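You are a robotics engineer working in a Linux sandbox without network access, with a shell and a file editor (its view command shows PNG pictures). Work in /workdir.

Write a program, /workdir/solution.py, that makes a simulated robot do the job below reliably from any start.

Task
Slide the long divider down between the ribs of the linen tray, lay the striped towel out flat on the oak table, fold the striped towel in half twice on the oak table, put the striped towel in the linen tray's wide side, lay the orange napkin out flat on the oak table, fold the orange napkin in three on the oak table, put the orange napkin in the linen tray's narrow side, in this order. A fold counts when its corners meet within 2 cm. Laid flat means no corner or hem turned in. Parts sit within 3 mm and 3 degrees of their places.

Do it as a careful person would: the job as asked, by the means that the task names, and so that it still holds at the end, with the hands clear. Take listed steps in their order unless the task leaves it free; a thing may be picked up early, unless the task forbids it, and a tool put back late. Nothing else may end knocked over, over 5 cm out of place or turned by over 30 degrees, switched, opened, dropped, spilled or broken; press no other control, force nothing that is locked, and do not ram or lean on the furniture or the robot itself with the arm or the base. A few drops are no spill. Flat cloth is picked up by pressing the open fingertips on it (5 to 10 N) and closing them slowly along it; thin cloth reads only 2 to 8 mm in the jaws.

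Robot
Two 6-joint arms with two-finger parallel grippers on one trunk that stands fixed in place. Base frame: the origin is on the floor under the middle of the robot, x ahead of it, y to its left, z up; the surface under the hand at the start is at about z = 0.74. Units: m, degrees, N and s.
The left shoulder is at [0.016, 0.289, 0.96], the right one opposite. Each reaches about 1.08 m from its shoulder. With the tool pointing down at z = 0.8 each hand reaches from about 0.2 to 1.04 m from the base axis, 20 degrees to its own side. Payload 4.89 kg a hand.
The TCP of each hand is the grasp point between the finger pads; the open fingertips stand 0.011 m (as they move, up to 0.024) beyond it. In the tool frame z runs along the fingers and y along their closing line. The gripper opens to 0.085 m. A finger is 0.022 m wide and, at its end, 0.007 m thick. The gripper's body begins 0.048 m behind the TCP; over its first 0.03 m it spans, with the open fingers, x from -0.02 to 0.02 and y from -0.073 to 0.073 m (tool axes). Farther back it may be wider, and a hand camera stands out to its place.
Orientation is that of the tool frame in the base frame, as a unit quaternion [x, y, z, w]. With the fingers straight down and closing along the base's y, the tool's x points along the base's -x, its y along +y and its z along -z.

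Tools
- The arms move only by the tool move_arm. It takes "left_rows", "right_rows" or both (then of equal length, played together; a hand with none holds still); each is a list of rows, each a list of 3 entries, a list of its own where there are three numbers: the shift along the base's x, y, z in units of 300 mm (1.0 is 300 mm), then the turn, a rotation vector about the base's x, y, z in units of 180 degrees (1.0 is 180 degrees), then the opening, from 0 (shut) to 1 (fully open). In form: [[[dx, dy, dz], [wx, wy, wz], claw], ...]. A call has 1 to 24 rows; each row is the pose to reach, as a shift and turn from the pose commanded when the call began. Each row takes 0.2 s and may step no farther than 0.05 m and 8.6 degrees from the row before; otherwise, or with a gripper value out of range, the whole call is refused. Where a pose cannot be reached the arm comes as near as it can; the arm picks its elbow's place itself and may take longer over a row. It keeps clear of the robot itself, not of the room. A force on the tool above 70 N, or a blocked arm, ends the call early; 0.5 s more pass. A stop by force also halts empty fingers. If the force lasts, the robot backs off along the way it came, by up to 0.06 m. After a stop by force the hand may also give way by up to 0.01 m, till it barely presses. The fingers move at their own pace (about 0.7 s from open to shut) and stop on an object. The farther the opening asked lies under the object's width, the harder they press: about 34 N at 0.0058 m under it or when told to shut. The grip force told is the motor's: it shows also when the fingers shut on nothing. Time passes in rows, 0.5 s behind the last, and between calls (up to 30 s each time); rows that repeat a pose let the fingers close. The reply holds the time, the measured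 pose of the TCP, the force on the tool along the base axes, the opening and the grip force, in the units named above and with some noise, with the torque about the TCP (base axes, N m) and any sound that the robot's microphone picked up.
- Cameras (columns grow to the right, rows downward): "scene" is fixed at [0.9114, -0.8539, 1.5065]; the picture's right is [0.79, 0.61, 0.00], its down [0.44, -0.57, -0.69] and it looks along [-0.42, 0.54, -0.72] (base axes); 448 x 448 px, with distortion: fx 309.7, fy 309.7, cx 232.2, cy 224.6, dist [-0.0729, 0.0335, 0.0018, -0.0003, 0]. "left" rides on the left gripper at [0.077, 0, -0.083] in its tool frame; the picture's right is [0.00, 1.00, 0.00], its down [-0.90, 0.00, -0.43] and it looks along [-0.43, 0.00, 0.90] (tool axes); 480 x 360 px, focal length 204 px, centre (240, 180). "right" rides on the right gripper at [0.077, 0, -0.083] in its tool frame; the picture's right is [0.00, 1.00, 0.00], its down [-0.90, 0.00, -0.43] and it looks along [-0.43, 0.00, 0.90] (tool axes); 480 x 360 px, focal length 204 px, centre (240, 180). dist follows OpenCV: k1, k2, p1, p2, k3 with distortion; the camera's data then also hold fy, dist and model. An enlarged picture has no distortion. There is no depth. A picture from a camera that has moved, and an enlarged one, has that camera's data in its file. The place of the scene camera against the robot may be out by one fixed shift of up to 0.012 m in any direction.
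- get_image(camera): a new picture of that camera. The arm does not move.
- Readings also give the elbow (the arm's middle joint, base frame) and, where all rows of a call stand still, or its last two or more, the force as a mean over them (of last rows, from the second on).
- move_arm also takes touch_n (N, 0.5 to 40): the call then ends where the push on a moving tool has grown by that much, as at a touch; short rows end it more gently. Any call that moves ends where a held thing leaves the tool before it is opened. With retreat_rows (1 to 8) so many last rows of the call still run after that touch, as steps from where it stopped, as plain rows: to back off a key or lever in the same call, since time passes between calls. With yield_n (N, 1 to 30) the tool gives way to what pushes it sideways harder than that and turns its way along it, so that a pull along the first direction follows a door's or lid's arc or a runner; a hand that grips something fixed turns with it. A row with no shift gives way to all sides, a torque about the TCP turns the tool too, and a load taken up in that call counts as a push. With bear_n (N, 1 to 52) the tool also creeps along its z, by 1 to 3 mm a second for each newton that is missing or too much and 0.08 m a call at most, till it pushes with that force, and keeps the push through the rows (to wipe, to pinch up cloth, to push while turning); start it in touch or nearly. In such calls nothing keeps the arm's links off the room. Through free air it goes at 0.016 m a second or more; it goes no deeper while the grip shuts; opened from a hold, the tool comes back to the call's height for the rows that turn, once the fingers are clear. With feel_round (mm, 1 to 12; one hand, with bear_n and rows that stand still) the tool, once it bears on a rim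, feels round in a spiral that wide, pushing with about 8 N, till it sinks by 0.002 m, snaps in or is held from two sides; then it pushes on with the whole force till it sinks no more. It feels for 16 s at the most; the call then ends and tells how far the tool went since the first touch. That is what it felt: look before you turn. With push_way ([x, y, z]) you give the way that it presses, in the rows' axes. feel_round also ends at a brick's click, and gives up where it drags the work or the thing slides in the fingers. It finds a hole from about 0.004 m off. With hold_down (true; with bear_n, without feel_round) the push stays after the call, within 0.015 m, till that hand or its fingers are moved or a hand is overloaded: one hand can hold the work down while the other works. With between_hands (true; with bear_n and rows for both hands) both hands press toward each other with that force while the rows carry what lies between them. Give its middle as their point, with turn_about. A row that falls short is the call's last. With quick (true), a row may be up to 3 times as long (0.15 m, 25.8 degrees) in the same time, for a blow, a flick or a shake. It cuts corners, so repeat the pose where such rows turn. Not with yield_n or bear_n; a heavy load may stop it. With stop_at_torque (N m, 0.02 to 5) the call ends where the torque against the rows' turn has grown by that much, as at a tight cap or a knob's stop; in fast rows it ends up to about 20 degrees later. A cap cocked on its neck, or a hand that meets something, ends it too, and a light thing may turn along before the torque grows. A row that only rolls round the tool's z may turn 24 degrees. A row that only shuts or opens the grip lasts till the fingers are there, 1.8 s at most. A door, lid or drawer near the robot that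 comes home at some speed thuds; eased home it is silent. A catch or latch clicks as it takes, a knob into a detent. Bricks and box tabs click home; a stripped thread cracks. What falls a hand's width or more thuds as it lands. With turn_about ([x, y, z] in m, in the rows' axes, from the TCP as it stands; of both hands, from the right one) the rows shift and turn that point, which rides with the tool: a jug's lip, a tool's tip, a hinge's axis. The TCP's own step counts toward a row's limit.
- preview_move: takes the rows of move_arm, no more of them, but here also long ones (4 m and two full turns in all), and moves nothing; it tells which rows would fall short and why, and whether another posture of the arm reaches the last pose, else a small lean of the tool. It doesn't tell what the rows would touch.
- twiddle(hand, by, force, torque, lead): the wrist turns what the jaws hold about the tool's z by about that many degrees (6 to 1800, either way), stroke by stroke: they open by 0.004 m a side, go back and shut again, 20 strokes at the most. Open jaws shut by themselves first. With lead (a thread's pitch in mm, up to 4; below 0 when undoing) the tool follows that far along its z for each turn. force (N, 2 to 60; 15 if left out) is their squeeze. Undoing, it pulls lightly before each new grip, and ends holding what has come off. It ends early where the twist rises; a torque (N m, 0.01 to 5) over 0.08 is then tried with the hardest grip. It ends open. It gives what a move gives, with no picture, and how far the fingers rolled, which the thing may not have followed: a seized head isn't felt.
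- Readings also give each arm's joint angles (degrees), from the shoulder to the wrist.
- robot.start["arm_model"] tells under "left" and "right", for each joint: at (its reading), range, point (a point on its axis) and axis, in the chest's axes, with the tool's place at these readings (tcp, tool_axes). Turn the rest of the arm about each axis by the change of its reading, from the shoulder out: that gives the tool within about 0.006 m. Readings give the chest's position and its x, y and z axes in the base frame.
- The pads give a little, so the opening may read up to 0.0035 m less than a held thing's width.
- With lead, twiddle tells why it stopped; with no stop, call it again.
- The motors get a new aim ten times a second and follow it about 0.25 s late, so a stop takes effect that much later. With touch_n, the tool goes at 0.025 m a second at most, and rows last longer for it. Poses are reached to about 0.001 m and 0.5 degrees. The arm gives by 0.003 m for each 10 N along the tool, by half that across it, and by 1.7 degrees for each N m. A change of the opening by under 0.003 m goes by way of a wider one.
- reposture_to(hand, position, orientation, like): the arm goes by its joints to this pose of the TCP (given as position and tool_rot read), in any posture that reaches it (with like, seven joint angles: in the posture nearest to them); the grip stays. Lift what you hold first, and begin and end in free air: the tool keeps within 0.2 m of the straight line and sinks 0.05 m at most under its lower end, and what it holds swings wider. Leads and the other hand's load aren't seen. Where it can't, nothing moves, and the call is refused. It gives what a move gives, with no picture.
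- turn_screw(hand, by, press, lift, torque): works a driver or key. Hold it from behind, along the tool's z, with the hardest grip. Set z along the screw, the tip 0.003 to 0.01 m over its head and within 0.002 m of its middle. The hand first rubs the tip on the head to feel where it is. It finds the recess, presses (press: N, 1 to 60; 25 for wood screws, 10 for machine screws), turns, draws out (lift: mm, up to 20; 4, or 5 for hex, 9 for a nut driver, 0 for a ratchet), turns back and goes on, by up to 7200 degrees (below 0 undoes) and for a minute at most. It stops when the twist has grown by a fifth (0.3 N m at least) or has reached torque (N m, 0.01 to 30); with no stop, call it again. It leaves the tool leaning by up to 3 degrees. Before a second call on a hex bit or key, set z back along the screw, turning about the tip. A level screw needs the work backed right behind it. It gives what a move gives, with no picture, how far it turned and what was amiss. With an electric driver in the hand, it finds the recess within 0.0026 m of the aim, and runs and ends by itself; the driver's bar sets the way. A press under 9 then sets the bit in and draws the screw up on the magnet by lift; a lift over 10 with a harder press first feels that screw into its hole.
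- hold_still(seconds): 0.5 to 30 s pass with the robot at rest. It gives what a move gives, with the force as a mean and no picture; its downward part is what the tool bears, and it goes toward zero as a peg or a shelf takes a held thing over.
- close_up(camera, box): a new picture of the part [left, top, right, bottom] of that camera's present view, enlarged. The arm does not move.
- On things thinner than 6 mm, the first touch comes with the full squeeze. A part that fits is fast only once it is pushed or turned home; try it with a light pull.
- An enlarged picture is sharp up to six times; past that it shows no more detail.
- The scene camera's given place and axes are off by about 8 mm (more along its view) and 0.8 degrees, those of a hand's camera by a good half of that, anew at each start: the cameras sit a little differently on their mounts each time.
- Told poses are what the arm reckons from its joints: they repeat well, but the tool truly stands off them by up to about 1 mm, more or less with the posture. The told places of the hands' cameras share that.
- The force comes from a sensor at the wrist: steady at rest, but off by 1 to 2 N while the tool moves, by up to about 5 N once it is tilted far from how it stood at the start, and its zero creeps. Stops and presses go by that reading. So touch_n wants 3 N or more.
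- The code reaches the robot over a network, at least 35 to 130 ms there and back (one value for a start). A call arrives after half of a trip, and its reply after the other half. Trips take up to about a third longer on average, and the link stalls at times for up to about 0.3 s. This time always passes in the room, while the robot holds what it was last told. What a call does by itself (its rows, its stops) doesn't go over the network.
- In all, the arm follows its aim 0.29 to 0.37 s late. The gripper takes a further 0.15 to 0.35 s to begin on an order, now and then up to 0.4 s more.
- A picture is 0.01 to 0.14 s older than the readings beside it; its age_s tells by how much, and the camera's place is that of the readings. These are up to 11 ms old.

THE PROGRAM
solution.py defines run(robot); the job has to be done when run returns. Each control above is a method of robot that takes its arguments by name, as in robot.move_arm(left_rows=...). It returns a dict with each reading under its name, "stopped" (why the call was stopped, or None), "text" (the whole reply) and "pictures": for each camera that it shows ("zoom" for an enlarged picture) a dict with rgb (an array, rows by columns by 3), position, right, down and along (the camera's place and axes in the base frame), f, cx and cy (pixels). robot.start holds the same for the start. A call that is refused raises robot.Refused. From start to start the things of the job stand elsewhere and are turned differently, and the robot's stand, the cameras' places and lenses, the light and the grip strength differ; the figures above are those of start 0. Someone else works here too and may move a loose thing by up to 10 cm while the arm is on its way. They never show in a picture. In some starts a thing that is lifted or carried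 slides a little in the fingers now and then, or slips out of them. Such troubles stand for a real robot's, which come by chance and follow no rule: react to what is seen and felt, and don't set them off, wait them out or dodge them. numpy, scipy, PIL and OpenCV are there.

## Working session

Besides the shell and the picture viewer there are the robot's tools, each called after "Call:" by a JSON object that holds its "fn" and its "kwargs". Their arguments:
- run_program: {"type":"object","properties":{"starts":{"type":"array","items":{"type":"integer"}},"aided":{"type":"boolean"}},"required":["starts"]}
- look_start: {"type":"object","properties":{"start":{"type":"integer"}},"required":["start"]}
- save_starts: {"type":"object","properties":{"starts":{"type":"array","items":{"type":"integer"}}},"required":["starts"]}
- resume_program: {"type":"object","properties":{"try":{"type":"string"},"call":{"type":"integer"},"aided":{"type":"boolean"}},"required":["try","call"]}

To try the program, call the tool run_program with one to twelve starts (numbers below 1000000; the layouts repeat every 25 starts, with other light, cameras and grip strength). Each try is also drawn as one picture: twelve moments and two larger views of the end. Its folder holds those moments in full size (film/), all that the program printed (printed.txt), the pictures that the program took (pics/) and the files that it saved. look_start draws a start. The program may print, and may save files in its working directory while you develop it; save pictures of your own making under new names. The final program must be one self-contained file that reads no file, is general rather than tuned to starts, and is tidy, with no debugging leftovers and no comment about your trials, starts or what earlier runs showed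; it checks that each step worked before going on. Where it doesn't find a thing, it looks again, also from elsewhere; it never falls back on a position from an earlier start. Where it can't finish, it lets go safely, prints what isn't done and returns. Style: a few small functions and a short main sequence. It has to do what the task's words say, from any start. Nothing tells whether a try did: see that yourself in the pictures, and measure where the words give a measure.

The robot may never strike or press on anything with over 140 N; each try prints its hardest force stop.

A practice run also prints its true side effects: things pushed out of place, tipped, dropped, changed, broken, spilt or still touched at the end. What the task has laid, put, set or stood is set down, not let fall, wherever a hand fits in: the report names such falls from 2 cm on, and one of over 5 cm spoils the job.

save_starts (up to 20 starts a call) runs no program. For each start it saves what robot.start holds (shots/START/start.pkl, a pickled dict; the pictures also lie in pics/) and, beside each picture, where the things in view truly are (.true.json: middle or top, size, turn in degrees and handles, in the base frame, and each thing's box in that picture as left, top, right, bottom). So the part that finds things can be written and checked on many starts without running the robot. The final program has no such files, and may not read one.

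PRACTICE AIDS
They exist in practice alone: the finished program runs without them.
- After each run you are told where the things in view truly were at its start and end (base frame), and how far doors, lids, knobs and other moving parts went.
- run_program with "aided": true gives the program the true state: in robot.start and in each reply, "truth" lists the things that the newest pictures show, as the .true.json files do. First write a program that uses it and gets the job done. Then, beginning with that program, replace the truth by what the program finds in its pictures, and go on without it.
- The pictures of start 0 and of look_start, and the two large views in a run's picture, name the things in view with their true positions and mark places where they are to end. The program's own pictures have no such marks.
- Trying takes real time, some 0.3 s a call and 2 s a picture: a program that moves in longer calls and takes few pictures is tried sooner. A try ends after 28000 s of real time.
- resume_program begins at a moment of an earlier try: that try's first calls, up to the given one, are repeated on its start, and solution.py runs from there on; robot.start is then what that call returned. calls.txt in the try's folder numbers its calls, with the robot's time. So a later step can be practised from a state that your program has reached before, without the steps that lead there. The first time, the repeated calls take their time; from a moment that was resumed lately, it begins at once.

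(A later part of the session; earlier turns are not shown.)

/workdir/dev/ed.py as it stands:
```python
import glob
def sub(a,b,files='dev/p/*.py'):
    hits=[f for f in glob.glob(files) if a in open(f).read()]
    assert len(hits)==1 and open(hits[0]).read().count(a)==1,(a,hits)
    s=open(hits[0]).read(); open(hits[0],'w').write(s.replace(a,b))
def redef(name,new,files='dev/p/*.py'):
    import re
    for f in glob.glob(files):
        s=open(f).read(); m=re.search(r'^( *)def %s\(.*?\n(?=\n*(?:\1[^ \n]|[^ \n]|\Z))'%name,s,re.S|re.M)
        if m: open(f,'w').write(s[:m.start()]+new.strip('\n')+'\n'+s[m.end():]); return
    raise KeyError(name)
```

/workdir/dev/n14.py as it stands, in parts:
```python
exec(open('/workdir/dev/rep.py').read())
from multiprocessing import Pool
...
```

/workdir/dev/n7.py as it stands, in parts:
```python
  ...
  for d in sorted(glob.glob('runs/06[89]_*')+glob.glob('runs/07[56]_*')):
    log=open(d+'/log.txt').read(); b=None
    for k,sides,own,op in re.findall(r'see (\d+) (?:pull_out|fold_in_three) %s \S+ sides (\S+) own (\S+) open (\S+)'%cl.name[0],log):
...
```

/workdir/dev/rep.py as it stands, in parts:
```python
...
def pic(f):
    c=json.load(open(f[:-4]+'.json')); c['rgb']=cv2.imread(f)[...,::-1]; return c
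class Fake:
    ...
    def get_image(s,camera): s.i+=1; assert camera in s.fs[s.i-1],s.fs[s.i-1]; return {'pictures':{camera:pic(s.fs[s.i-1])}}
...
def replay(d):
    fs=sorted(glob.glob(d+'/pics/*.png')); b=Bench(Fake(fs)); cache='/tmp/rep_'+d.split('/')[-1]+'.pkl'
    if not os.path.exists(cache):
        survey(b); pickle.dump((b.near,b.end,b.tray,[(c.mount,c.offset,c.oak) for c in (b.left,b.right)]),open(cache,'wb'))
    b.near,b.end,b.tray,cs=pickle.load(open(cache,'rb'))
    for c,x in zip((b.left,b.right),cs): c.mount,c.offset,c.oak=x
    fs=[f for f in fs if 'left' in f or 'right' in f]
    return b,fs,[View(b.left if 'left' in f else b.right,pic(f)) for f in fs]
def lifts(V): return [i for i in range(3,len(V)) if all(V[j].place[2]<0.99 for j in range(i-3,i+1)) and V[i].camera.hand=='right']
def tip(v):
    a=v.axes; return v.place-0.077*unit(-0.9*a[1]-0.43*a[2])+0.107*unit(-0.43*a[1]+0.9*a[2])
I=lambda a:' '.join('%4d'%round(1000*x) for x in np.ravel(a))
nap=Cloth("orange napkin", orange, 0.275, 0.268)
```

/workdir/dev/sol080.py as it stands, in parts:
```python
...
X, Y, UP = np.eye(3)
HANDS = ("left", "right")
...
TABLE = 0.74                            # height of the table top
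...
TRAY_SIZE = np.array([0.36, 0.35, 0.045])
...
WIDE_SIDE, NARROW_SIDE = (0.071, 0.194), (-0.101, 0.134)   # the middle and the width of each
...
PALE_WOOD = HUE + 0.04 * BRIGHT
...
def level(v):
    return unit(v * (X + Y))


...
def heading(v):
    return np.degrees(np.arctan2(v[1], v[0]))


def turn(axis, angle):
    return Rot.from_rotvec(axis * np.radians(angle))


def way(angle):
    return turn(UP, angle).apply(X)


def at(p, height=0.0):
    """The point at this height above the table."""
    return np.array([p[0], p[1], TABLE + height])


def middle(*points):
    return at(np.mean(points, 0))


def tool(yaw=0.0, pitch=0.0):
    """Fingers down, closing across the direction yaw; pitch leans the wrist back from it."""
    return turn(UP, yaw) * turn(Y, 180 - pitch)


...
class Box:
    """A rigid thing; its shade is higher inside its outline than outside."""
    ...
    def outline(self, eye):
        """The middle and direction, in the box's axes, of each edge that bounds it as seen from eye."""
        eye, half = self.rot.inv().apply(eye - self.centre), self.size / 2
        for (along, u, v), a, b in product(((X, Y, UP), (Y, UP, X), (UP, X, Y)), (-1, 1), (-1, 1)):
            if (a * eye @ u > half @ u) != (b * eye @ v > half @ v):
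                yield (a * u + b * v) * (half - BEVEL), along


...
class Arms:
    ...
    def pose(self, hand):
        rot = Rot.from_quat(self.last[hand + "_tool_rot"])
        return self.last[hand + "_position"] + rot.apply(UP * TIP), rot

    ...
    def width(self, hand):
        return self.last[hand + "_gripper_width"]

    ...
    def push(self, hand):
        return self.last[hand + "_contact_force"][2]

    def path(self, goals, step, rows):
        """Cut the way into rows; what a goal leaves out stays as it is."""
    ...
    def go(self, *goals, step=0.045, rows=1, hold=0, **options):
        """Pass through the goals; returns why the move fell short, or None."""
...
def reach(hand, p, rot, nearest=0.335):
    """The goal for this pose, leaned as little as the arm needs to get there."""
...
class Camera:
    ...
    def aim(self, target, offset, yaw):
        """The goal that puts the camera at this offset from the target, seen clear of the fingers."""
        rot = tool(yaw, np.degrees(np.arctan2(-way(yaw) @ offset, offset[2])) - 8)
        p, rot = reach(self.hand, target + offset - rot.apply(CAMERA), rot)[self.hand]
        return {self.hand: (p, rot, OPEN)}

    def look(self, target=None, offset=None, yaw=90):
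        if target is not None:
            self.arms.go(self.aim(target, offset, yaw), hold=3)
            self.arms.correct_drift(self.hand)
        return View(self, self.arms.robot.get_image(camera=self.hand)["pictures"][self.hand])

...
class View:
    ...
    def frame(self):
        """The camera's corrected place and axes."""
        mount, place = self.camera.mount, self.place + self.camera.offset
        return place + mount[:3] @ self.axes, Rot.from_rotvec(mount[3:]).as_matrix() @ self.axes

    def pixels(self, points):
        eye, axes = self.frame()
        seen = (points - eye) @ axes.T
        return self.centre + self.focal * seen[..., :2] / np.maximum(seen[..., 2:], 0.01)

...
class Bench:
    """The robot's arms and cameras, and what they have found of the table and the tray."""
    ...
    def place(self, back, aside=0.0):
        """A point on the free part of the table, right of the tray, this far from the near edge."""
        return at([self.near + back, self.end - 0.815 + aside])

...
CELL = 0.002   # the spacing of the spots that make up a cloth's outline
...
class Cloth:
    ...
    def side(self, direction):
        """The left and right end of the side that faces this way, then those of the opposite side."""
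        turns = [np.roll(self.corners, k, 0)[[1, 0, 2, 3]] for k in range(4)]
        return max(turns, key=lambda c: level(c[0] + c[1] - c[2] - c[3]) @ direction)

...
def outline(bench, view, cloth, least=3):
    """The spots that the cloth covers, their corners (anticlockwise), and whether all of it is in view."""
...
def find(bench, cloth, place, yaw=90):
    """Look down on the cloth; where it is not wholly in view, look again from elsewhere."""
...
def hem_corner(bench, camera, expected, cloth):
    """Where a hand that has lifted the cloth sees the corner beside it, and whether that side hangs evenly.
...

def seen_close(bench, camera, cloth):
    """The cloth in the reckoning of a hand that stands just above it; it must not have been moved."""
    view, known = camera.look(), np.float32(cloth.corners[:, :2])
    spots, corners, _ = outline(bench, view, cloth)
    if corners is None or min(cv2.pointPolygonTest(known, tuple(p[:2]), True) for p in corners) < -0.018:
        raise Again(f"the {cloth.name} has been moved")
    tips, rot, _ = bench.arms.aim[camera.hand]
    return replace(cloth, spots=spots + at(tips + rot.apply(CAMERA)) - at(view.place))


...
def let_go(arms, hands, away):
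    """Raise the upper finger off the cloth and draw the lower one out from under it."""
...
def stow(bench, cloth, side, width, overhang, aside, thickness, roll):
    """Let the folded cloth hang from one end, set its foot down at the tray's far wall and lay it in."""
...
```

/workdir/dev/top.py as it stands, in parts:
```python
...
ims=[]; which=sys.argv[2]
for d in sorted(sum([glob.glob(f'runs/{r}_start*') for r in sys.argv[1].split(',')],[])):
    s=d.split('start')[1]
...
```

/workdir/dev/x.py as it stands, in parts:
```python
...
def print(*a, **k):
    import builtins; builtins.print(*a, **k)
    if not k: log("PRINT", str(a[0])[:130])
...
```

View /tmp/end.png

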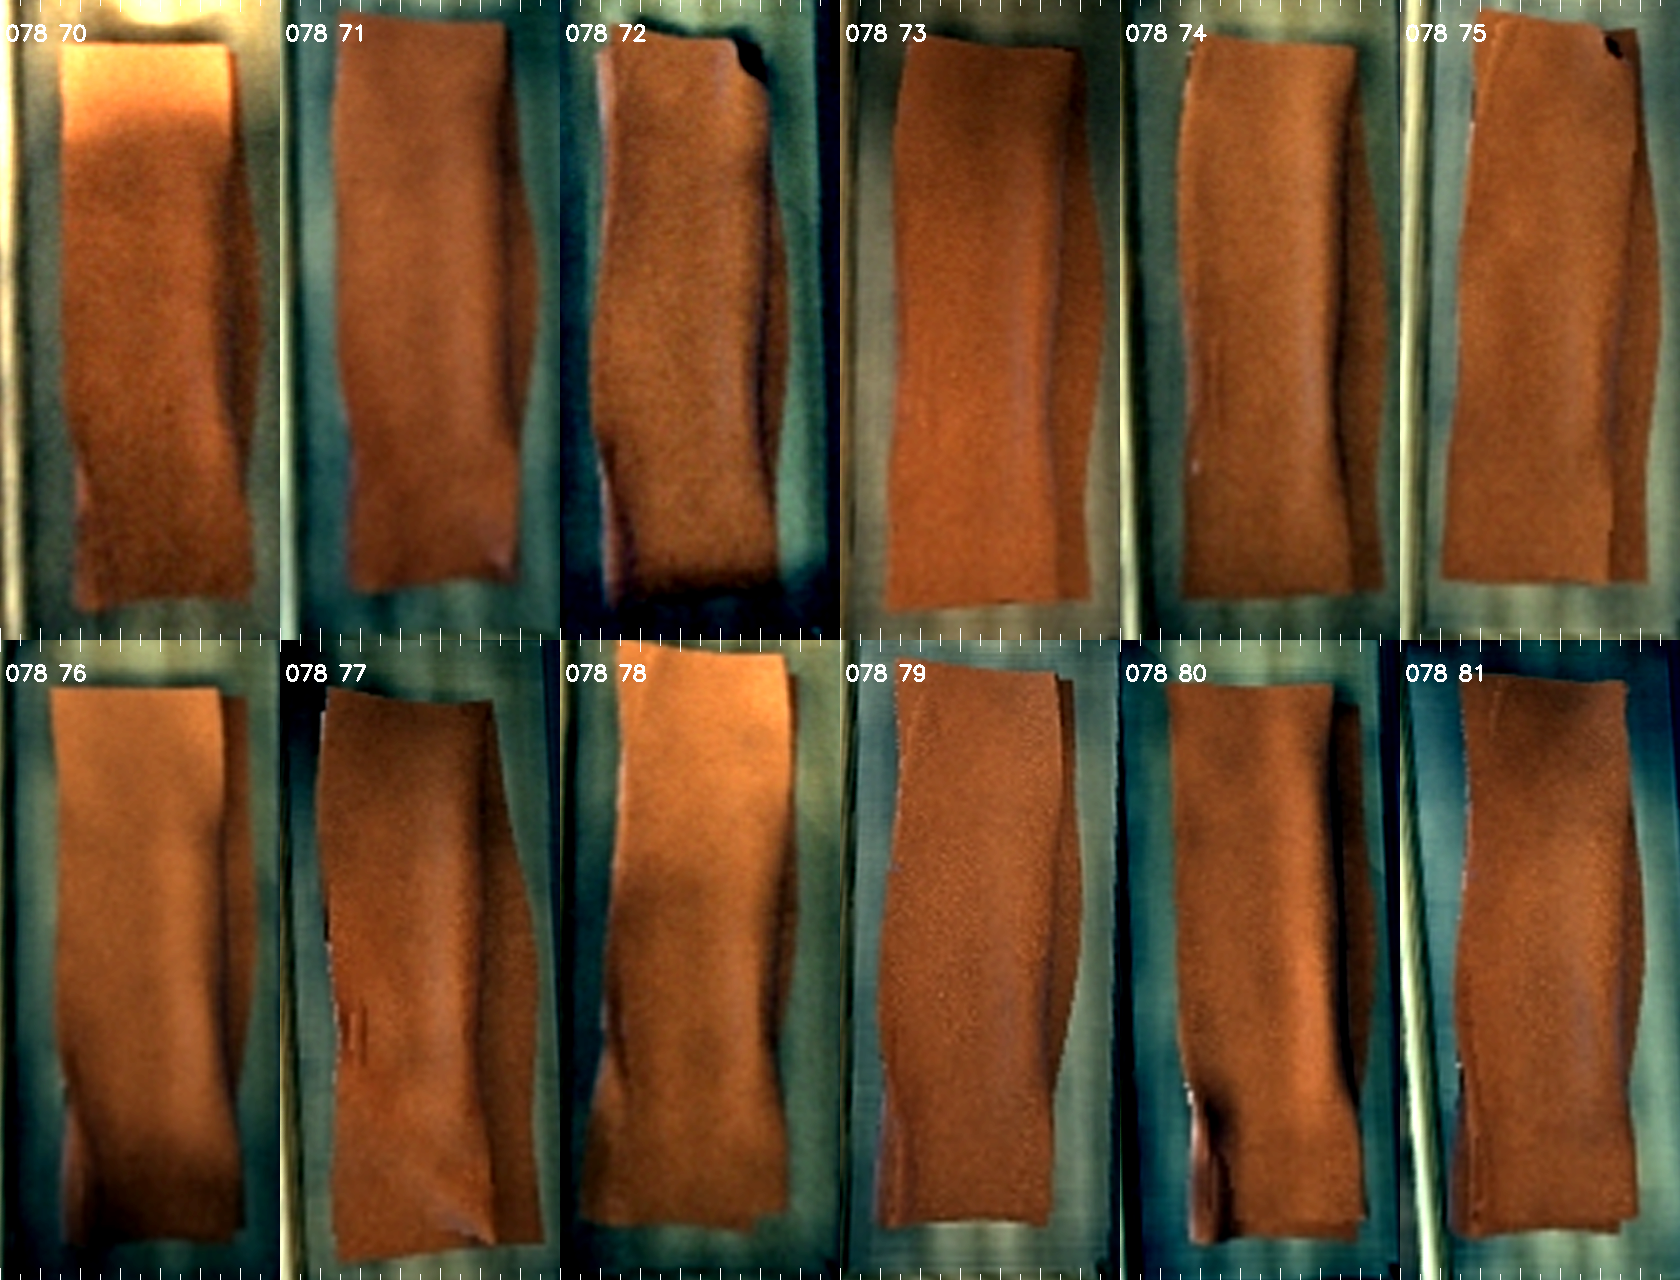

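```bash
cd /workdir; cat dev/res.py; grep -n "get_image" runs/081_start89/calls.txt | tail -16; tail -75 runs/081_start89/calls.txt | cut -c1-100 | head -30
```

```text
# python3 dev/res.py RUN_start > code that rebuilds the bench of that run
import pickle,glob,sys,numpy as np
c=pickle.load(open(sorted(glob.glob(f'runs/{sys.argv[1]}/p[0-9]*.pkl'))[-1],'rb'))['cal']; L=lambda a:np.asarray(a).tolist()
print(f"""def resumed(robot):
    b = Bench(robot); b.near, b.end = {float(c['near'])}, {float(c['end'])}
    b.tray = Box(np.array({L(c['tray'][0])}), Rot.from_quat({L(c['tray'][1])}), TRAY_SIZE, PALE_WOOD)
    b.left.mount, b.left.oak = np.array({L(c['left'][0])}), np.array({L(c['left'][1])})
    b.right.mount, b.right.oak = np.array({L(c['right'][0])}), np.array({L(c['right'][1])})
    for h in HANDS: b.arms.aim[h] = (*b.arms.pose(h), 0.0 if b.arms.width(h) < 0.01 else b.arms.width(h))
    return b
""")
279:279 468.8 s get_image
281:281 471.1 s get_image
291:291 491.9 s get_image
299:299 507.9 s get_image
315:315 539.4 s get_image
327:327 560.5 s get_image
329:329 562.2 s get_image
331:331 565.3 s get_image
332:332 565.5 s get_image
339:339 575.7 s get_image
340:340 575.8 s get_image
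347:347 588.6 s get_image
349:349 591.3 s get_image
364:364 615.2 s get_image
374:374 628.5 s get_image
390:390 669.2 s get_image
316 543.5 s move_arm
317 545.4 s move_arm
318 546.7 s move_arm
319 547.8 s move_arm
320 549.4 s move_arm
321 551.1 s move_arm
322 552.2 s move_arm
323 553.9 s move_arm
324 555.0 s move_arm
325 556.8 s move_arm
326 560.5 s move_arm
327 560.5 s get_image
328 562.2 s move_arm
329 562.2 s get_image
330 565.2 s move_arm
331 565.3 s get_image
332 565.5 s get_image
333 566.7 s move_arm
334 568.6 s move_arm
335 569.9 s move_arm
336 571.6 s move_arm
337 572.7 s move_arm
338 575.6 s move_arm
339 575.7 s get_image
340 575.8 s get_image
341 578.5 s move_arm
342 580.2 s move_arm
343 581.9 s move_arm
344 583.1 s move_arm
345 585.9 s move_arm
```

```bash
cd /workdir; cat > dev/res2.py <<'E'
# python3 dev/res2.py 081_start89 : writes /tmp/res_<name>.py
exec(open('/workdir/dev/rep.py').read())
L=lambda a:np.asarray(a).tolist()
b,fs,V=replay('runs/'+sys.argv[1]); i=lifts(V)[-1]
nap.spots,nap.corners,_=outline(b,V[i-4],nap,8)
calls=[l.split()[0] for l in open('runs/'+sys.argv[1]+'/calls.txt') if 'get_image' in l]
print(sys.argv[1],'call',int(calls[i-len(V)])-2,'before pinch',calls[i-5-len(V)])
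open(f'/tmp/res_{sys.argv[1][-2:]}.py','w').write(f"""
def resumed(robot):
    b = Bench(robot); b.near, b.end = {float(b.near)}, {float(b.end)}
    b.tray = Box(np.array({L(b.tray.centre)}), Rot.from_quat({L(b.tray.rot.as_quat())}), TRAY_SIZE, PALE_WOOD)
    b.left.mount, b.left.oak = np.array({L(b.left.mount)}), np.array({L(b.left.oak)})
    b.right.mount, b.right.oak, b.right.offset = np.array({L(b.right.mount)}), np.array({L(b.right.oak)}), np.array({L(b.right.offset)})
    for h,t in zip(HANDS,{L([tip(V[i-1]),tip(V[i])])}): b.arms.aim[h] = (np.array(t),b.arms.pose(h)[1], 0.0) if b.arms.width(h) < 0.01 else b.arms.aim[h]
    return b, Cloth("orange napkin", orange, 0.275, 0.268, None, np.array({L(nap.corners)}))
""")
E
for s in 89 93 92 91 84 85; do python3 dev/res2.py 081_start$s; done
cat > dev/land.py <<'E'
def run(robot):
    bench, cloth = resumed(robot)
    arms, (right, left, _, _) = bench.arms, cloth.side(-X)
    def tell(name):
        o=np.array([x for x in robot.get_image(camera='scene')['truth'] if x['name'][:2]=='or'][0]['own_corners']); u=level(o[1]+o[2]-o[0]-o[3]); w=np.cross(UP,u); d=o[[3,2]]-o[[0,1]]
        print(name,'H',np.round(d@w*1000),'lat',np.round(d@u*1000),'z',np.round((o[:2,2]-TABLE)*1000),'hem',np.round((o[[3,2]]-hem)[:,:2]*1000).tolist(),'F',[arms.push(h) for h in HANDS])
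    third, held, inward = cloth.long / 3, 0.022, level(right - left)
    ahead, swing = np.cross(UP, inward), third - held
    left, right = (at(arms.aim[h][0]) - ahead*0.022 + inward*s*0.001 for h,s in zip(HANDS,(-1,1)))
    centre, line0 = middle(left, right), heading(left - right)
    grips = {**reach("left", left, tool(line0 - 180, 4)), **reach("right", right, tool(line0, 4))}
    def ridge(to, height, new_line=line0, roll=0):
        spin, goals = turn(UP, new_line - line0), {}
        for hand, (p, rot) in grips.items():
            p = at(to + spin.apply(p - centre - level(p - centre) * 0.001), height)
            goals.update(reach(hand, p, turn(way(new_line), roll) * spin * rot))
        return goals
    cloth.corners += inward * 0.003 - ahead * (swing - 0.014)
    expected = cloth.side(X)[:2]
    hem, even = zip(*(hem_corner(bench, *pair, cloth) for pair in zip((bench.left, bench.right), expected)))
    hem = hem + np.clip((expected - hem) / 2, -0.004, 0.004)
    line = heading(hem[0] - hem[1]) + P.get('yaw',2.5)
    ahead = way(line - 90)
    end = middle(*hem) - ahead * (held - P.get('fwd',3)/1000) + inward * P.get('lat',9)/1000
    arms.go(ridge(end - ahead * swing * 0.35, swing * 0.76, line, 33), ridge(end, 0.018, line, 33), step=0.015)
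    tell('held')
    let_go(arms, HANDS, ahead * 0.06)
    tell(str(P))
    if P.get('stow'):
        find(bench, cloth, end - ahead * 0.02)
        stow(bench,cloth, *NARROW_SIDE, 0.034, 0, 0.002, 18); tell('stow')
E
cat > dev/l.sh <<'E'
cd /workdir; (cat dev/sol080.py /tmp/res_$1.py; echo "P=dict($2)"; cat dev/land.py) > solution.py; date
E
bash dev/l.sh 89 "yaw=7,fwd=0"
```

```text
081_start89 call 338 before pinch 327
081_start93 call 316 before pinch 305
081_start92 call 348 before pinch 336
081_start91 call 359 before pinch 347
081_start84 call 398 before pinch 385
081_start85 call 343 before pinch 332
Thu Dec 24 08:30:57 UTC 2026
```

Call:
{"fn": "resume_program", "kwargs": {"try": "081_start89", "call": 338, "aided": true}}

```text
start 89: the program ran to its end; ended at 584 s after 8 calls; force stops 0; side effects: none; picture: runs/082_start89/film.png
truly, at the start (base frame, m): linen tray middle [0.704, 0.284, 0.762], turned -87.0 degrees; long divider middle [0.755, 0.558, 0.777], turned -4.0 degrees; striped towel middle [0.879, -0.327, 0.745], its own corners [[0.797, -0.188, 0.741], [0.8, -0.471, 0.741], [1.002, -0.462, 0.741], [0.966, -0.179, 0.741]], 48% lying open; oak table top [0.68, 0.12, 0.74], turned -90.0 degrees; linen tray's wide side top [0.7, 0.355, 0.745], turned -87.0 degrees; orange napkin middle [0.869, -0.046, 0.744], its own corners [[0.745, -0.105, 0.741], [1.001, -0.054, 0.741], [0.974, 0.072, 0.741], [0.726, -0.015, 0.741]], 52% lying open; linen tray's narrow side top [0.709, 0.183, 0.745], turned -87.0 degrees
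truly, at the end (base frame, m): linen tray middle [0.704, 0.284, 0.762], turned -87.0 degrees; long divider middle [0.705, 0.254, 0.77], turned 3.0 degrees; striped towel middle [0.687, 0.358, 0.749], its own corners [[0.576, 0.42, 0.752], [0.577, 0.419, 0.75], [0.571, 0.413, 0.747], [0.575, 0.416, 0.746]], 28% lying open; oak table top [0.68, 0.12, 0.74], turned -90.0 degrees; linen tray's wide side top [0.7, 0.355, 0.745], turned -87.0 degrees; orange napkin middle [0.57, -0.118, 0.744], its own corners [[0.512, 0.015, 0.763], [0.544, -0.251, 0.755], [0.642, -0.247, 0.741], [0.597, 0.023, 0.741]], 39% lying open; linen tray's narrow side top [0.709, 0.183, 0.745], turned -87.0 degrees
held H [85. 98.] lat [ 3. 10.] z [24. 17.] hem [[-12.0, -11.0], [31.0, -9.0]] F [0.5, 0.4]
{'yaw': 7, 'fwd': 0} H [85. 98.] lat [ 4. 10.] z [23. 15.] hem [[-12.0, -11.0], [31.0, -9.0]] F [-0.3, -0.7]
```

```bash
bash /workdir/dev/l.sh 89 "yaw=7,fwd=0,lat=-5"
```

```text
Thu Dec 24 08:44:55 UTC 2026
```

Call:
{"fn": "resume_program", "kwargs": {"try": "081_start89", "call": 338, "aided": true}}

```text
start 89: the program ran to its end; ended at 584 s after 8 calls; force stops 0; side effects: none; picture: runs/083_start89/film.png
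truly, at the start (base frame, m): linen tray middle [0.704, 0.284, 0.762], turned -87.0 degrees; long divider middle [0.755, 0.558, 0.777], turned -4.0 degrees; striped towel middle [0.879, -0.327, 0.745], its own corners [[0.797, -0.188, 0.741], [0.8, -0.471, 0.741], [1.002, -0.462, 0.741], [0.966, -0.179, 0.741]], 48% lying open; oak table top [0.68, 0.12, 0.74], turned -90.0 degrees; linen tray's wide side top [0.7, 0.355, 0.745], turned -87.0 degrees; orange napkin middle [0.869, -0.046, 0.744], its own corners [[0.745, -0.105, 0.741], [1.001, -0.054, 0.741], [0.974, 0.072, 0.741], [0.726, -0.015, 0.741]], 52% lying open; linen tray's narrow side top [0.709, 0.183, 0.745], turned -87.0 degrees
truly, at the end (base frame, m): linen tray middle [0.704, 0.284, 0.762], turned -87.0 degrees; long divider middle [0.705, 0.254, 0.77], turned 3.0 degrees; striped towel middle [0.687, 0.358, 0.749], its own corners [[0.576, 0.42, 0.752], [0.577, 0.419, 0.75], [0.571, 0.413, 0.747], [0.575, 0.416, 0.746]], 28% lying open; oak table top [0.68, 0.12, 0.74], turned -90.0 degrees; linen tray's wide side top [0.7, 0.355, 0.745], turned -87.0 degrees; orange napkin middle [0.567, -0.106, 0.743], its own corners [[0.504, 0.029, 0.741], [0.548, -0.237, 0.757], [0.625, -0.243, 0.741], [0.604, 0.029, 0.741]], 39% lying open; linen tray's narrow side top [0.709, 0.183, 0.745], turned -87.0 degrees
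held H [95. 77.] lat [10. 15.] z [17. 18.] hem [[-6.0, -5.0], [14.0, -5.0]] F [0.3, 0.5]
{'yaw': 7, 'fwd': 0, 'lat': -5} H [99. 76.] lat [12. 15.] z [ 1. 17.] hem [[-5.0, -5.0], [14.0, -5.0]] F [0.2, -0.6]
```

```bash
cd /workdir; cat > dev/n15.py <<'E'
exec(open('/workdir/dev/rep.py').read())
from multiprocessing import Pool
import re
def one(d):
  try:
    b,fs,V=replay(d); i=lifts(V)[-1]
    nap.spots,nap.corners,_=outline(b,V[i-4],nap,8); r,l,_,_=nap.side(-X); inward=level(r-l); ahead=np.cross(UP,inward)
    nap.corners += inward * 0.003 - ahead * (0.275/3-0.022 - 0.014); exp=nap.side(X)[:2]; seen=[]
    for view,expected in zip(V[i-1:i+1],exp):
        outward=level(expected - middle(*nap.corners)); spots = outline(b, view, nap)[0]
        seen.append(spots[np.argmax(spots @ outward)] + outward * 0.003)
    T=np.array([at(tip(v)) for v in V[i-1:i+1]]); u=level(T[1]-T[0]); w=np.cross(UP,u); seen=np.array(seen)
    f=lambda h:[(middle(*h)-middle(*T))@u*1000, heading(h[0]-h[1])-heading(-u), (middle(*h)-middle(*T))@w*1000]
    H=re.findall(r'in_three H\[(\d+), ?(\d+)\]\s*lat\[(-?\d+), ?(-?\d+)',open(d+'/log.txt').read()) if os.path.exists(d+'/log.txt') else ''
    return d[5:].replace('start',''),np.round([*f(exp),*f(seen),heading(u)-heading(inward),*b.right.offset[:2]*1000],1).tolist(),H
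  except Exception as e: return d,repr(e),''
R=Pool(6).map(one,sorted(sum([glob.glob(f'runs/{r}_start*') for r in sys.argv[1:]],[])))
pickle.dump(R,open('/tmp/n15.pkl','wb'))
for r in R: print(*r)
E
timeout 200 python3 dev/n15.py 077 078 081; python3 dev/top.py 078 f3; bash /workdir/dev/l.sh 89 "yaw=2.5,fwd=3,lat=2"
```

```text
077_29 [4.2, 2.8, 112.4, 7.1, 1.6, 114.5, -2.0, 1.4, -1.0] [('74', '91', '8', '11')]
077_33 [5.4, 2.6, 113.3, 5.6, 2.2, 115.3, -0.9, 0.7, 0.6] [('82', '93', '8', '10')]
077_54 [1.2, 2.5, 113.0, 0.6, 1.6, 112.0, -0.7, -0.2, -2.3] [('82', '86', '-2', '7')]
runs/077_start57 IndexError('list index out of range') 
077_61 [6.3, 3.1, 111.7, 7.2, 2.3, 114.7, -1.9, 1.3, -1.3] [('67', '94', '10', '11')]
runs/077_start62 IndexError('list index out of range') 
077_63 [8.2, 3.2, 114.5, 5.4, 2.7, 114.3, -2.7, 1.6, 0.7] [('79', '90', '8', '7')]
077_64 [5.8, 2.0, 115.1, 4.1, 1.2, 112.1, -0.7, -0.9, -0.9] [('76', '88', '5', '11')]
077_65 [5.9, 3.0, 113.6, 6.0, 1.7, 111.6, -2.1, 0.2, 0.3] [('74', '94', '7', '8')]
077_67 [6.7, 2.8, 114.8, 7.6, 1.5, 112.8, -1.1, 0.2, 1.4] [('85', '90', '-1', '9')]
runs/077_start68 IndexError('list index out of range') 
077_69 [3.8, 3.6, 113.2, 2.4, 2.8, 112.0, -2.8, 1.5, 0.0] [('81', '89', '5', '7')]
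078_70 [2.9, 3.1, 114.5, 6.7, 1.0, 112.7, -1.0, 0.9, -1.1] 
078_71 [6.1, 1.5, 115.0, 5.6, 0.3, 109.0, -0.7, -2.0, -1.9] 
078_72 [8.9, 2.1, 113.9, 4.3, 2.6, 113.8, -2.2, 1.5, 0.9] 
078_73 [2.1, 2.1, 115.6, -0.2, 2.5, 113.5, -1.7, 1.1, -0.6] 
078_74 [6.2, 1.5, 114.9, 7.1, 0.7, 111.9, -0.7, -1.3, 1.9] 
078_75 [4.4, 2.2, 111.4, 2.8, 2.7, 111.3, -0.8, 0.7, -1.0] 
078_76 [4.3, 1.7, 117.2, 2.0, 0.9, 114.1, 0.0, -1.1, 1.7] 
078_77 [6.0, 1.6, 116.0, 9.1, 0.4, 102.0, -0.4, -2.3, 1.4] 
078_78 [5.4, 2.7, 116.3, 4.3, 1.8, 113.2, -1.4, 1.5, 0.8] 
078_79 [1.5, 3.0, 114.5, 4.0, 0.9, 114.7, -0.4, -0.3, -1.5] 
078_80 [13.1, 0.3, 114.5, 9.6, 1.1, 113.4, -1.1, -1.3, 0.8] 
078_81 [3.4, 2.7, 115.9, 3.3, 1.4, 109.9, -0.5, -1.1, -1.8] 
081_82 [6.0, 2.3, 113.1, 5.8, 2.3, 112.1, -0.5, 0.1, 1.4] 
081_83 [8.7, 1.7, 113.9, 8.4, 0.8, 115.0, -0.3, -2.0, 1.4] 
081_84 [2.3, 2.7, 112.9, 4.2, 1.4, 115.0, -0.9, 1.2, -1.2] 
081_85 [4.2, 2.9, 110.8, 4.7, 1.3, 113.8, -1.7, -0.4, 2.0] 
081_86 [6.9, 2.4, 111.9, 6.1, 2.0, 111.8, -1.6, 0.2, 2.0] 
081_87 [5.3, 2.5, 114.0, 1.9, 2.1, 113.9, 0.1, 2.5, -0.6] 
081_88 [10.4, 1.8, 112.6, 5.4, 2.6, 115.5, -1.4, -0.1, 0.6] 
081_89 [10.3, 1.2, 113.2, 6.7, 2.0, 112.1, -0.8, -0.2, -0.4] 
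081_90 [5.1, 2.5, 114.1, 4.5, 1.2, 110.2, -0.3, -1.8, -0.4] 
081_91 [5.8, 1.6, 115.7, 5.7, 1.6, 114.7, -0.8, 1.7, 0.7] 
081_92 [6.6, 3.0, 113.4, 8.6, 0.9, 109.5, -0.5, -1.4, -0.0] 
081_93 [9.8, 1.8, 112.0, 7.9, 1.3, 113.9, -1.4, -0.6, -2.0] 
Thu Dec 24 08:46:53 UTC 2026
```

Call:
{"fn": "resume_program", "kwargs": {"try": "081_start89", "call": 338, "aided": true}}

```text
start 89: the program ran to its end; ended at 583 s after 8 calls; force stops 0; side effects: none; picture: runs/084_start89/film.png
truly, at the start (base frame, m): linen tray middle [0.704, 0.284, 0.762], turned -87.0 degrees; long divider middle [0.755, 0.558, 0.777], turned -4.0 degrees; striped towel middle [0.879, -0.327, 0.745], its own corners [[0.797, -0.188, 0.741], [0.8, -0.471, 0.741], [1.002, -0.462, 0.741], [0.966, -0.179, 0.741]], 48% lying open; oak table top [0.68, 0.12, 0.74], turned -90.0 degrees; linen tray's wide side top [0.7, 0.355, 0.745], turned -87.0 degrees; orange napkin middle [0.869, -0.046, 0.744], its own corners [[0.745, -0.105, 0.741], [1.001, -0.054, 0.741], [0.974, 0.072, 0.741], [0.726, -0.015, 0.741]], 52% lying open; linen tray's narrow side top [0.709, 0.183, 0.745], turned -87.0 degrees
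truly, at the end (base frame, m): linen tray middle [0.704, 0.284, 0.762], turned -87.0 degrees; long divider middle [0.705, 0.254, 0.77], turned 3.0 degrees; striped towel middle [0.687, 0.358, 0.749], its own corners [[0.576, 0.42, 0.752], [0.577, 0.419, 0.75], [0.571, 0.413, 0.747], [0.575, 0.416, 0.746]], 28% lying open; linen tray's wide side top [0.7, 0.355, 0.745], turned -87.0 degrees; orange napkin middle [0.57, -0.108, 0.744], its own corners [[0.528, 0.032, 0.755], [0.538, -0.237, 0.76], [0.627, -0.242, 0.741], [0.601, 0.03, 0.741]], 38% lying open; linen tray's narrow side top [0.709, 0.183, 0.745], turned -87.0 degrees
held H [74. 86.] lat [ 7. 11.] z [16. 21.] hem [[-8.0, -4.0], [16.0, -4.0]] F [0.2, 0.6]
{'yaw': 2.5, 'fwd': 3, 'lat': 2} H [73. 88.] lat [ 7. 11.] z [15. 20.] hem [[-8.0, -4.0], [16.0, -4.0]] F [0.2, -0.3]
```

View /tmp/f3.png

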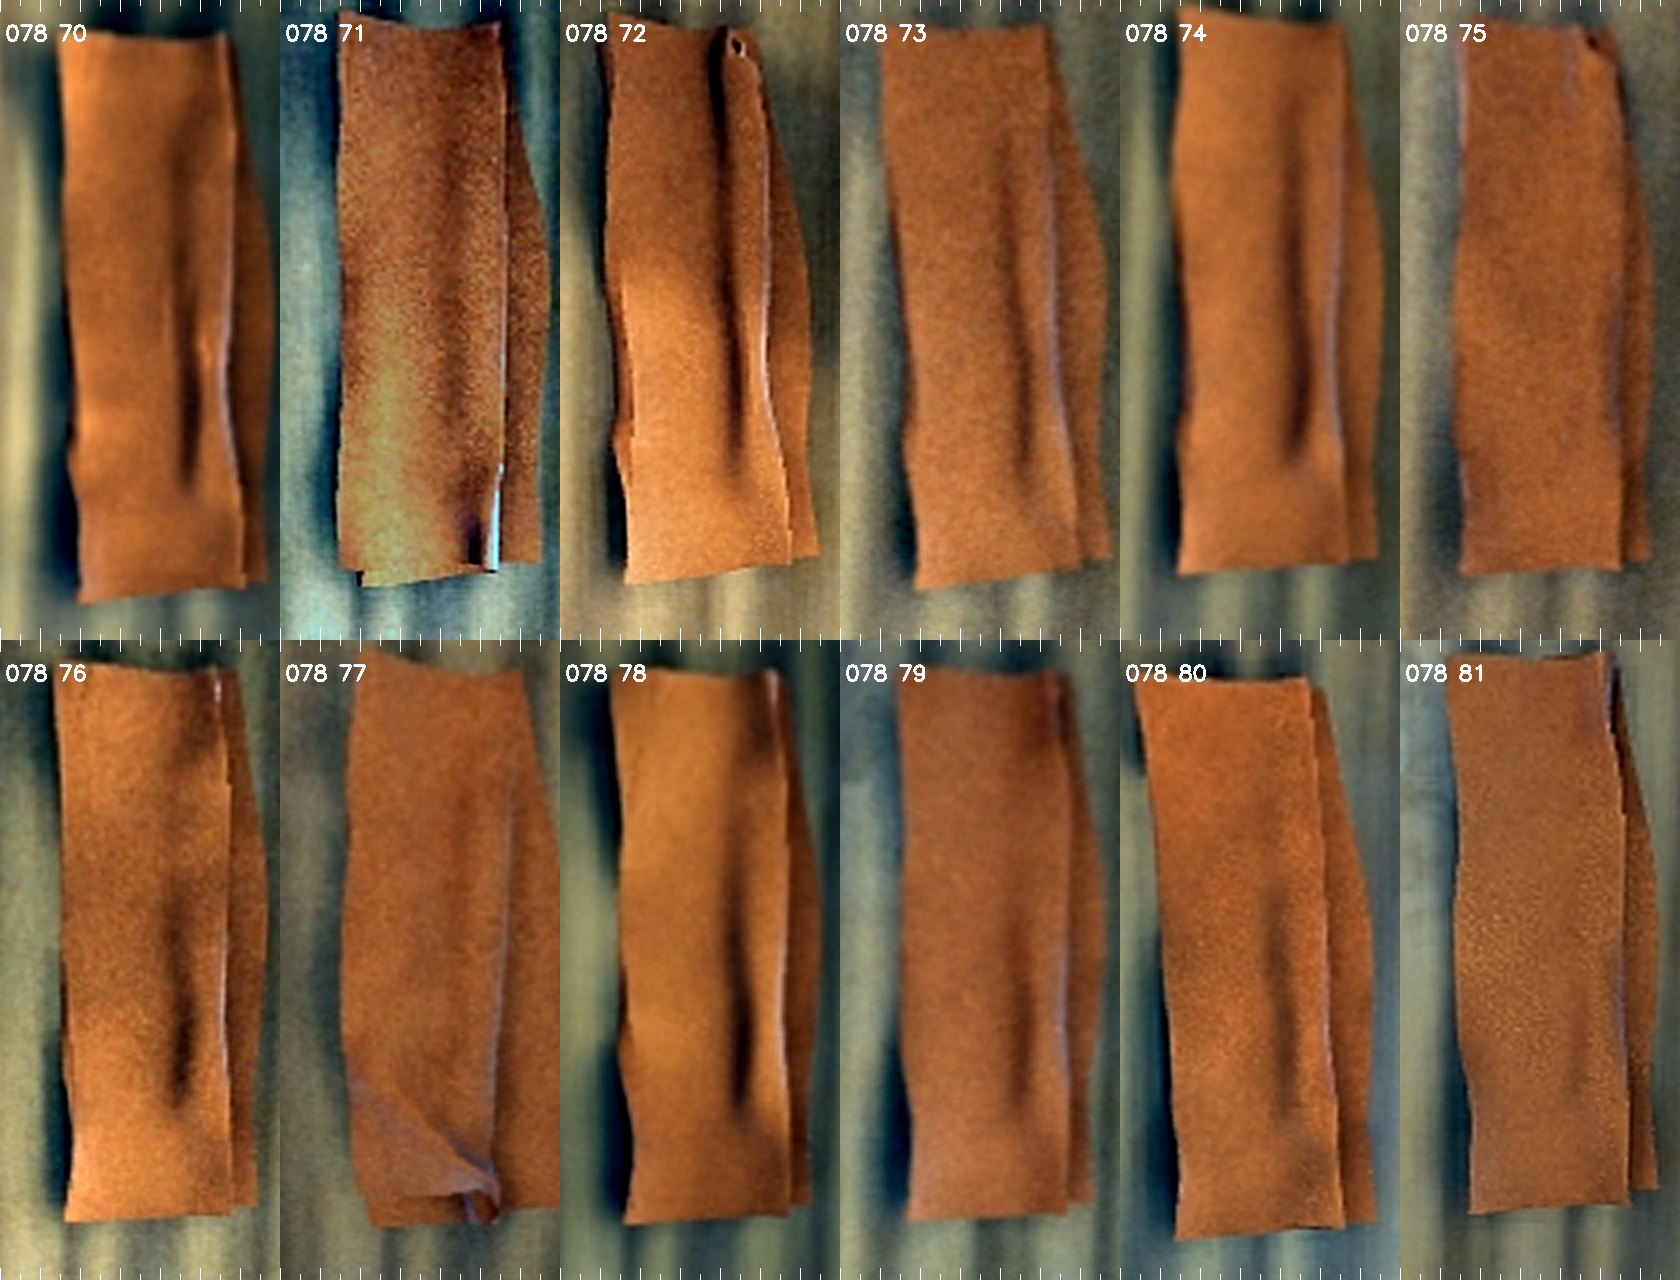

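```bash
cd /workdir; cat dev/lift.py; timeout 100 python3 dev/lift.py 081 left
```

```text
import sys,glob,cv2,json,numpy as np
cols=[]; hand=sys.argv[2]
for d in sorted(glob.glob(f'runs/{sys.argv[1]}_start*')):
    s=d.split('start')[1]; ims=[]
    fs=sorted(glob.glob(d+'/pics/*.png')); C=[json.load(open(f[:-4]+'.json')) for f in fs]
    for i in range(4,len(fs)):
        if all(C[j]['position'][2]<0.99 for j in range(i-3,i+1)) and 'right' in fs[i] and C[i-4]['position'][2]>1:
            f=fs[i-(hand=='left')]; a=np.float32(cv2.imread(f)[125:240,175:305]); a=np.uint8(255*np.clip(a/np.percentile(a,99.5),0,1)**.75); a=cv2.resize(a,None,fx=1.4,fy=1.4,interpolation=cv2.INTER_CUBIC)
            cv2.putText(a,s,(135,20),0,.7,(255,255,255),2); ims.append(a)
    cols.append(ims)
n=max(map(len,cols))
cv2.imwrite('/tmp/a.png',np.hstack([np.vstack(c+[a*0]*(n-len(c))) for c in cols]))
```

View /tmp/a.png

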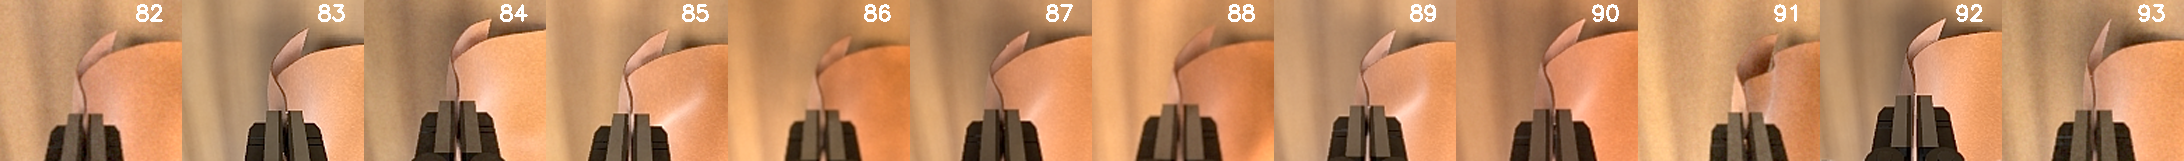

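```bash
cd /workdir; python3 - <<'E'
s=open('dev/land.py').read()
s=s.replace("    tell('held')\n","""    tell('held')
    for dl,dr in P.get('moves',()):
        bench.left.look(); bench.right.look()
        arms.go({h:(arms.aim[h][0]+ahead*d/1000,) for h,d in zip(HANDS,(dl,dr))},step=0.005); tell(f'moved {dl} {dr}')
""")
open('dev/land.py','w').write(s)
E
bash dev/l.sh 89 "yaw=7,fwd=0,lat=-1,moves=[(6,0),(6,0),(-6,0),(-6,0)]"
```

```text
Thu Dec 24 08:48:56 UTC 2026
```

Call:
{"fn": "resume_program", "kwargs": {"try": "081_start89", "call": 338, "aided": true}}

```text
start 89: the program ran to its end; ended at 589 s after 24 calls; force stops 0; side effects: none; picture: runs/085_start89/film.png
truly, at the start (base frame, m): linen tray middle [0.704, 0.284, 0.762], turned -87.0 degrees; long divider middle [0.755, 0.558, 0.777], turned -4.0 degrees; striped towel middle [0.879, -0.327, 0.745], its own corners [[0.797, -0.188, 0.741], [0.8, -0.471, 0.741], [1.002, -0.462, 0.741], [0.966, -0.179, 0.741]], 48% lying open; oak table top [0.68, 0.12, 0.74], turned -90.0 degrees; linen tray's wide side top [0.7, 0.355, 0.745], turned -87.0 degrees; orange napkin middle [0.869, -0.046, 0.744], its own corners [[0.745, -0.105, 0.741], [1.001, -0.054, 0.741], [0.974, 0.072, 0.741], [0.726, -0.015, 0.741]], 52% lying open; linen tray's narrow side top [0.709, 0.183, 0.745], turned -87.0 degrees
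truly, at the end (base frame, m): linen tray middle [0.704, 0.284, 0.762], turned -87.0 degrees; long divider middle [0.705, 0.254, 0.77], turned 3.0 degrees; striped towel middle [0.687, 0.358, 0.749], its own corners [[0.576, 0.42, 0.752], [0.577, 0.419, 0.75], [0.571, 0.413, 0.747], [0.575, 0.416, 0.746]], 28% lying open; oak table top [0.68, 0.12, 0.74], turned -90.0 degrees; linen tray's wide side top [0.7, 0.355, 0.745], turned -87.0 degrees; orange napkin middle [0.571, -0.109, 0.743], its own corners [[0.511, 0.023, 0.761], [0.55, -0.24, 0.76], [0.631, -0.244, 0.741], [0.604, 0.028, 0.741]], 38% lying open; linen tray's narrow side top [0.709, 0.183, 0.745], turned -87.0 degrees
held H [94. 83.] lat [ 9. 15.] z [20. 20.] hem [[-8.0, -7.0], [20.0, -6.0]] F [0.5, 0.3]
moved 6 0 H [89. 83.] lat [ 9. 14.] z [20. 20.] hem [[-7.0, -7.0], [20.0, -6.0]] F [-0.3, 0.0]
moved 6 0 H [83. 82.] lat [ 9. 12.] z [19. 20.] hem [[-5.0, -6.0], [20.0, -6.0]] F [-0.5, -0.2]
moved -6 0 H [86. 82.] lat [ 8. 13.] z [20. 20.] hem [[-5.0, -6.0], [20.0, -6.0]] F [-0.4, 0.1]
moved -6 0 H [91. 82.] lat [ 6. 14.] z [21. 20.] hem [[-5.0, -6.0], [20.0, -6.0]] F [0.8, 0.0]
{'yaw': 7, 'fwd': 0, 'lat': -1, 'moves': [(6, 0), (6, 0), (-6, 0), (-6, 0)]} H [93. 80.] lat [ 6. 14.] z [21. 20.] hem [[-5.0, -6.0], [20.0, -6.0]] F [0.4, -0.8]
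```

```bash
cd /workdir; python3 - <<'E'
import glob,cv2,numpy as np
d=sorted(glob.glob('runs/*_start89'))[-1]
rows=[np.hstack([cv2.imread(f)[:300] for f in sorted(glob.glob(d+f'/pics/*{h}.png'))[-4:-1]]) for h in('left','right')]
cv2.imwrite('/tmp/a.png',cv2.resize(np.vstack(rows),None,fx=1.3,fy=1.3,interpolation=cv2.INTER_CUBIC))
E
```

```text
(no output)
```

View /tmp/a.png

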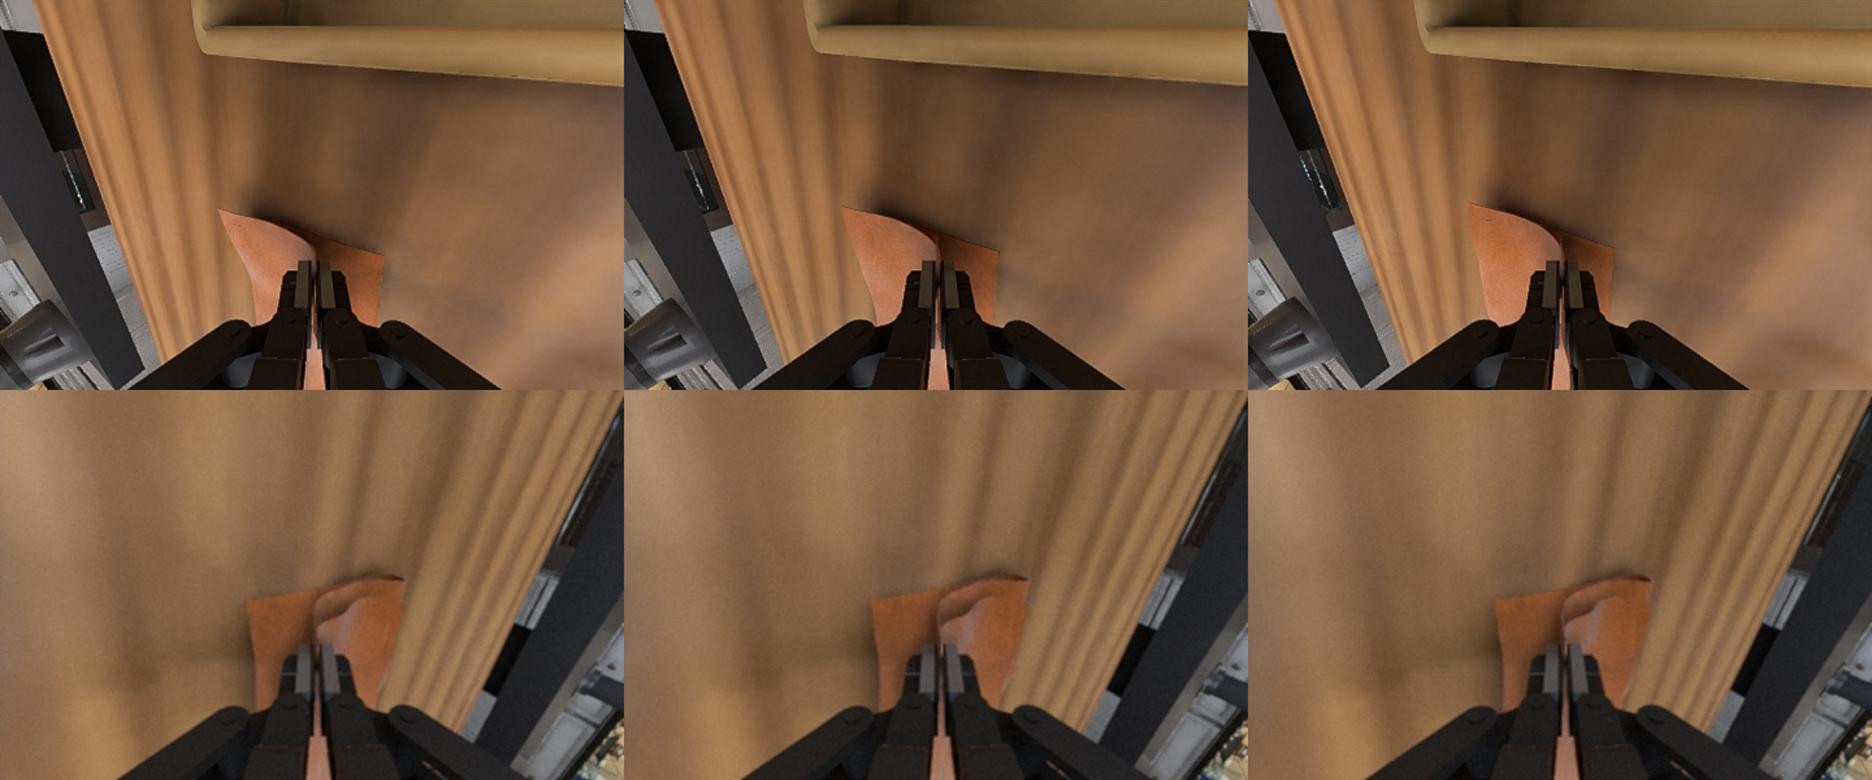

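```bash
cd /workdir; python3 - <<'E'
exec(open('dev/ed.py').read())
sub('''def seen_close(''','''def hems_apart(bench, cloth, ahead):
    """How far apart the left hand sees the two hems of the fold that it holds; the upper one rests on the crease."""
    view, outward = bench.left.look(), np.cross(UP, ahead)
    spots = outline(bench, view, cloth, 1)[0]
    if spots is None:
        return np.nan
    lower, upper = (spots[np.argmax(spots @ (outward / 2 + ahead * sign))] for sign in (1, -1))
    ray = view.frame()[0] - upper
    return (lower - upper - ray * 0.018 / ray[2]) @ ahead + CELL


def seen_close(''')
E
cat > dev/n16.py <<'E'
exec(open('/workdir/dev/rep.py').read())
b,_,_=replay('runs/081_start89'); ims=[]
for f in sorted(glob.glob(f'runs/{sys.argv[1]}_start89/pics/*left.png')):
    v=View(b.left,pic(f))
    if v.place[2]>0.88: continue
    b.left.look=lambda: v; ahead=level(v.axes[0]); sp=outline(b,v,nap,1)[0]
    print(f,v.place[2],I(hems_apart(b,nap,ahead)),len(sp),I([((sp-tip(v))@ahead).max(),((sp-tip(v))@ahead).min()]))
    a=cv2.resize(np.uint8(v.rgb[...,::-1]),None,fx=3,fy=3)
    for p in v.pixels(sp+UP*.003): cv2.circle(a,tuple(np.int32(p*3+1).tolist()),0,(255,255,0))
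    ims.append(a[400:850,400:1000])
cv2.imwrite('/tmp/a.png',np.hstack(ims[:3]))
E
python3 dev/n16.py 085
```

```text
runs/085_start89/pics/389_left.png 0.8425   96 1372   32  -88
runs/085_start89/pics/393_left.png 0.8428   92 1570   28  -88
runs/085_start89/pics/397_left.png 0.8424   84 1595   23  -86
runs/085_start89/pics/401_left.png 0.8429   88 1565   30  -82
```

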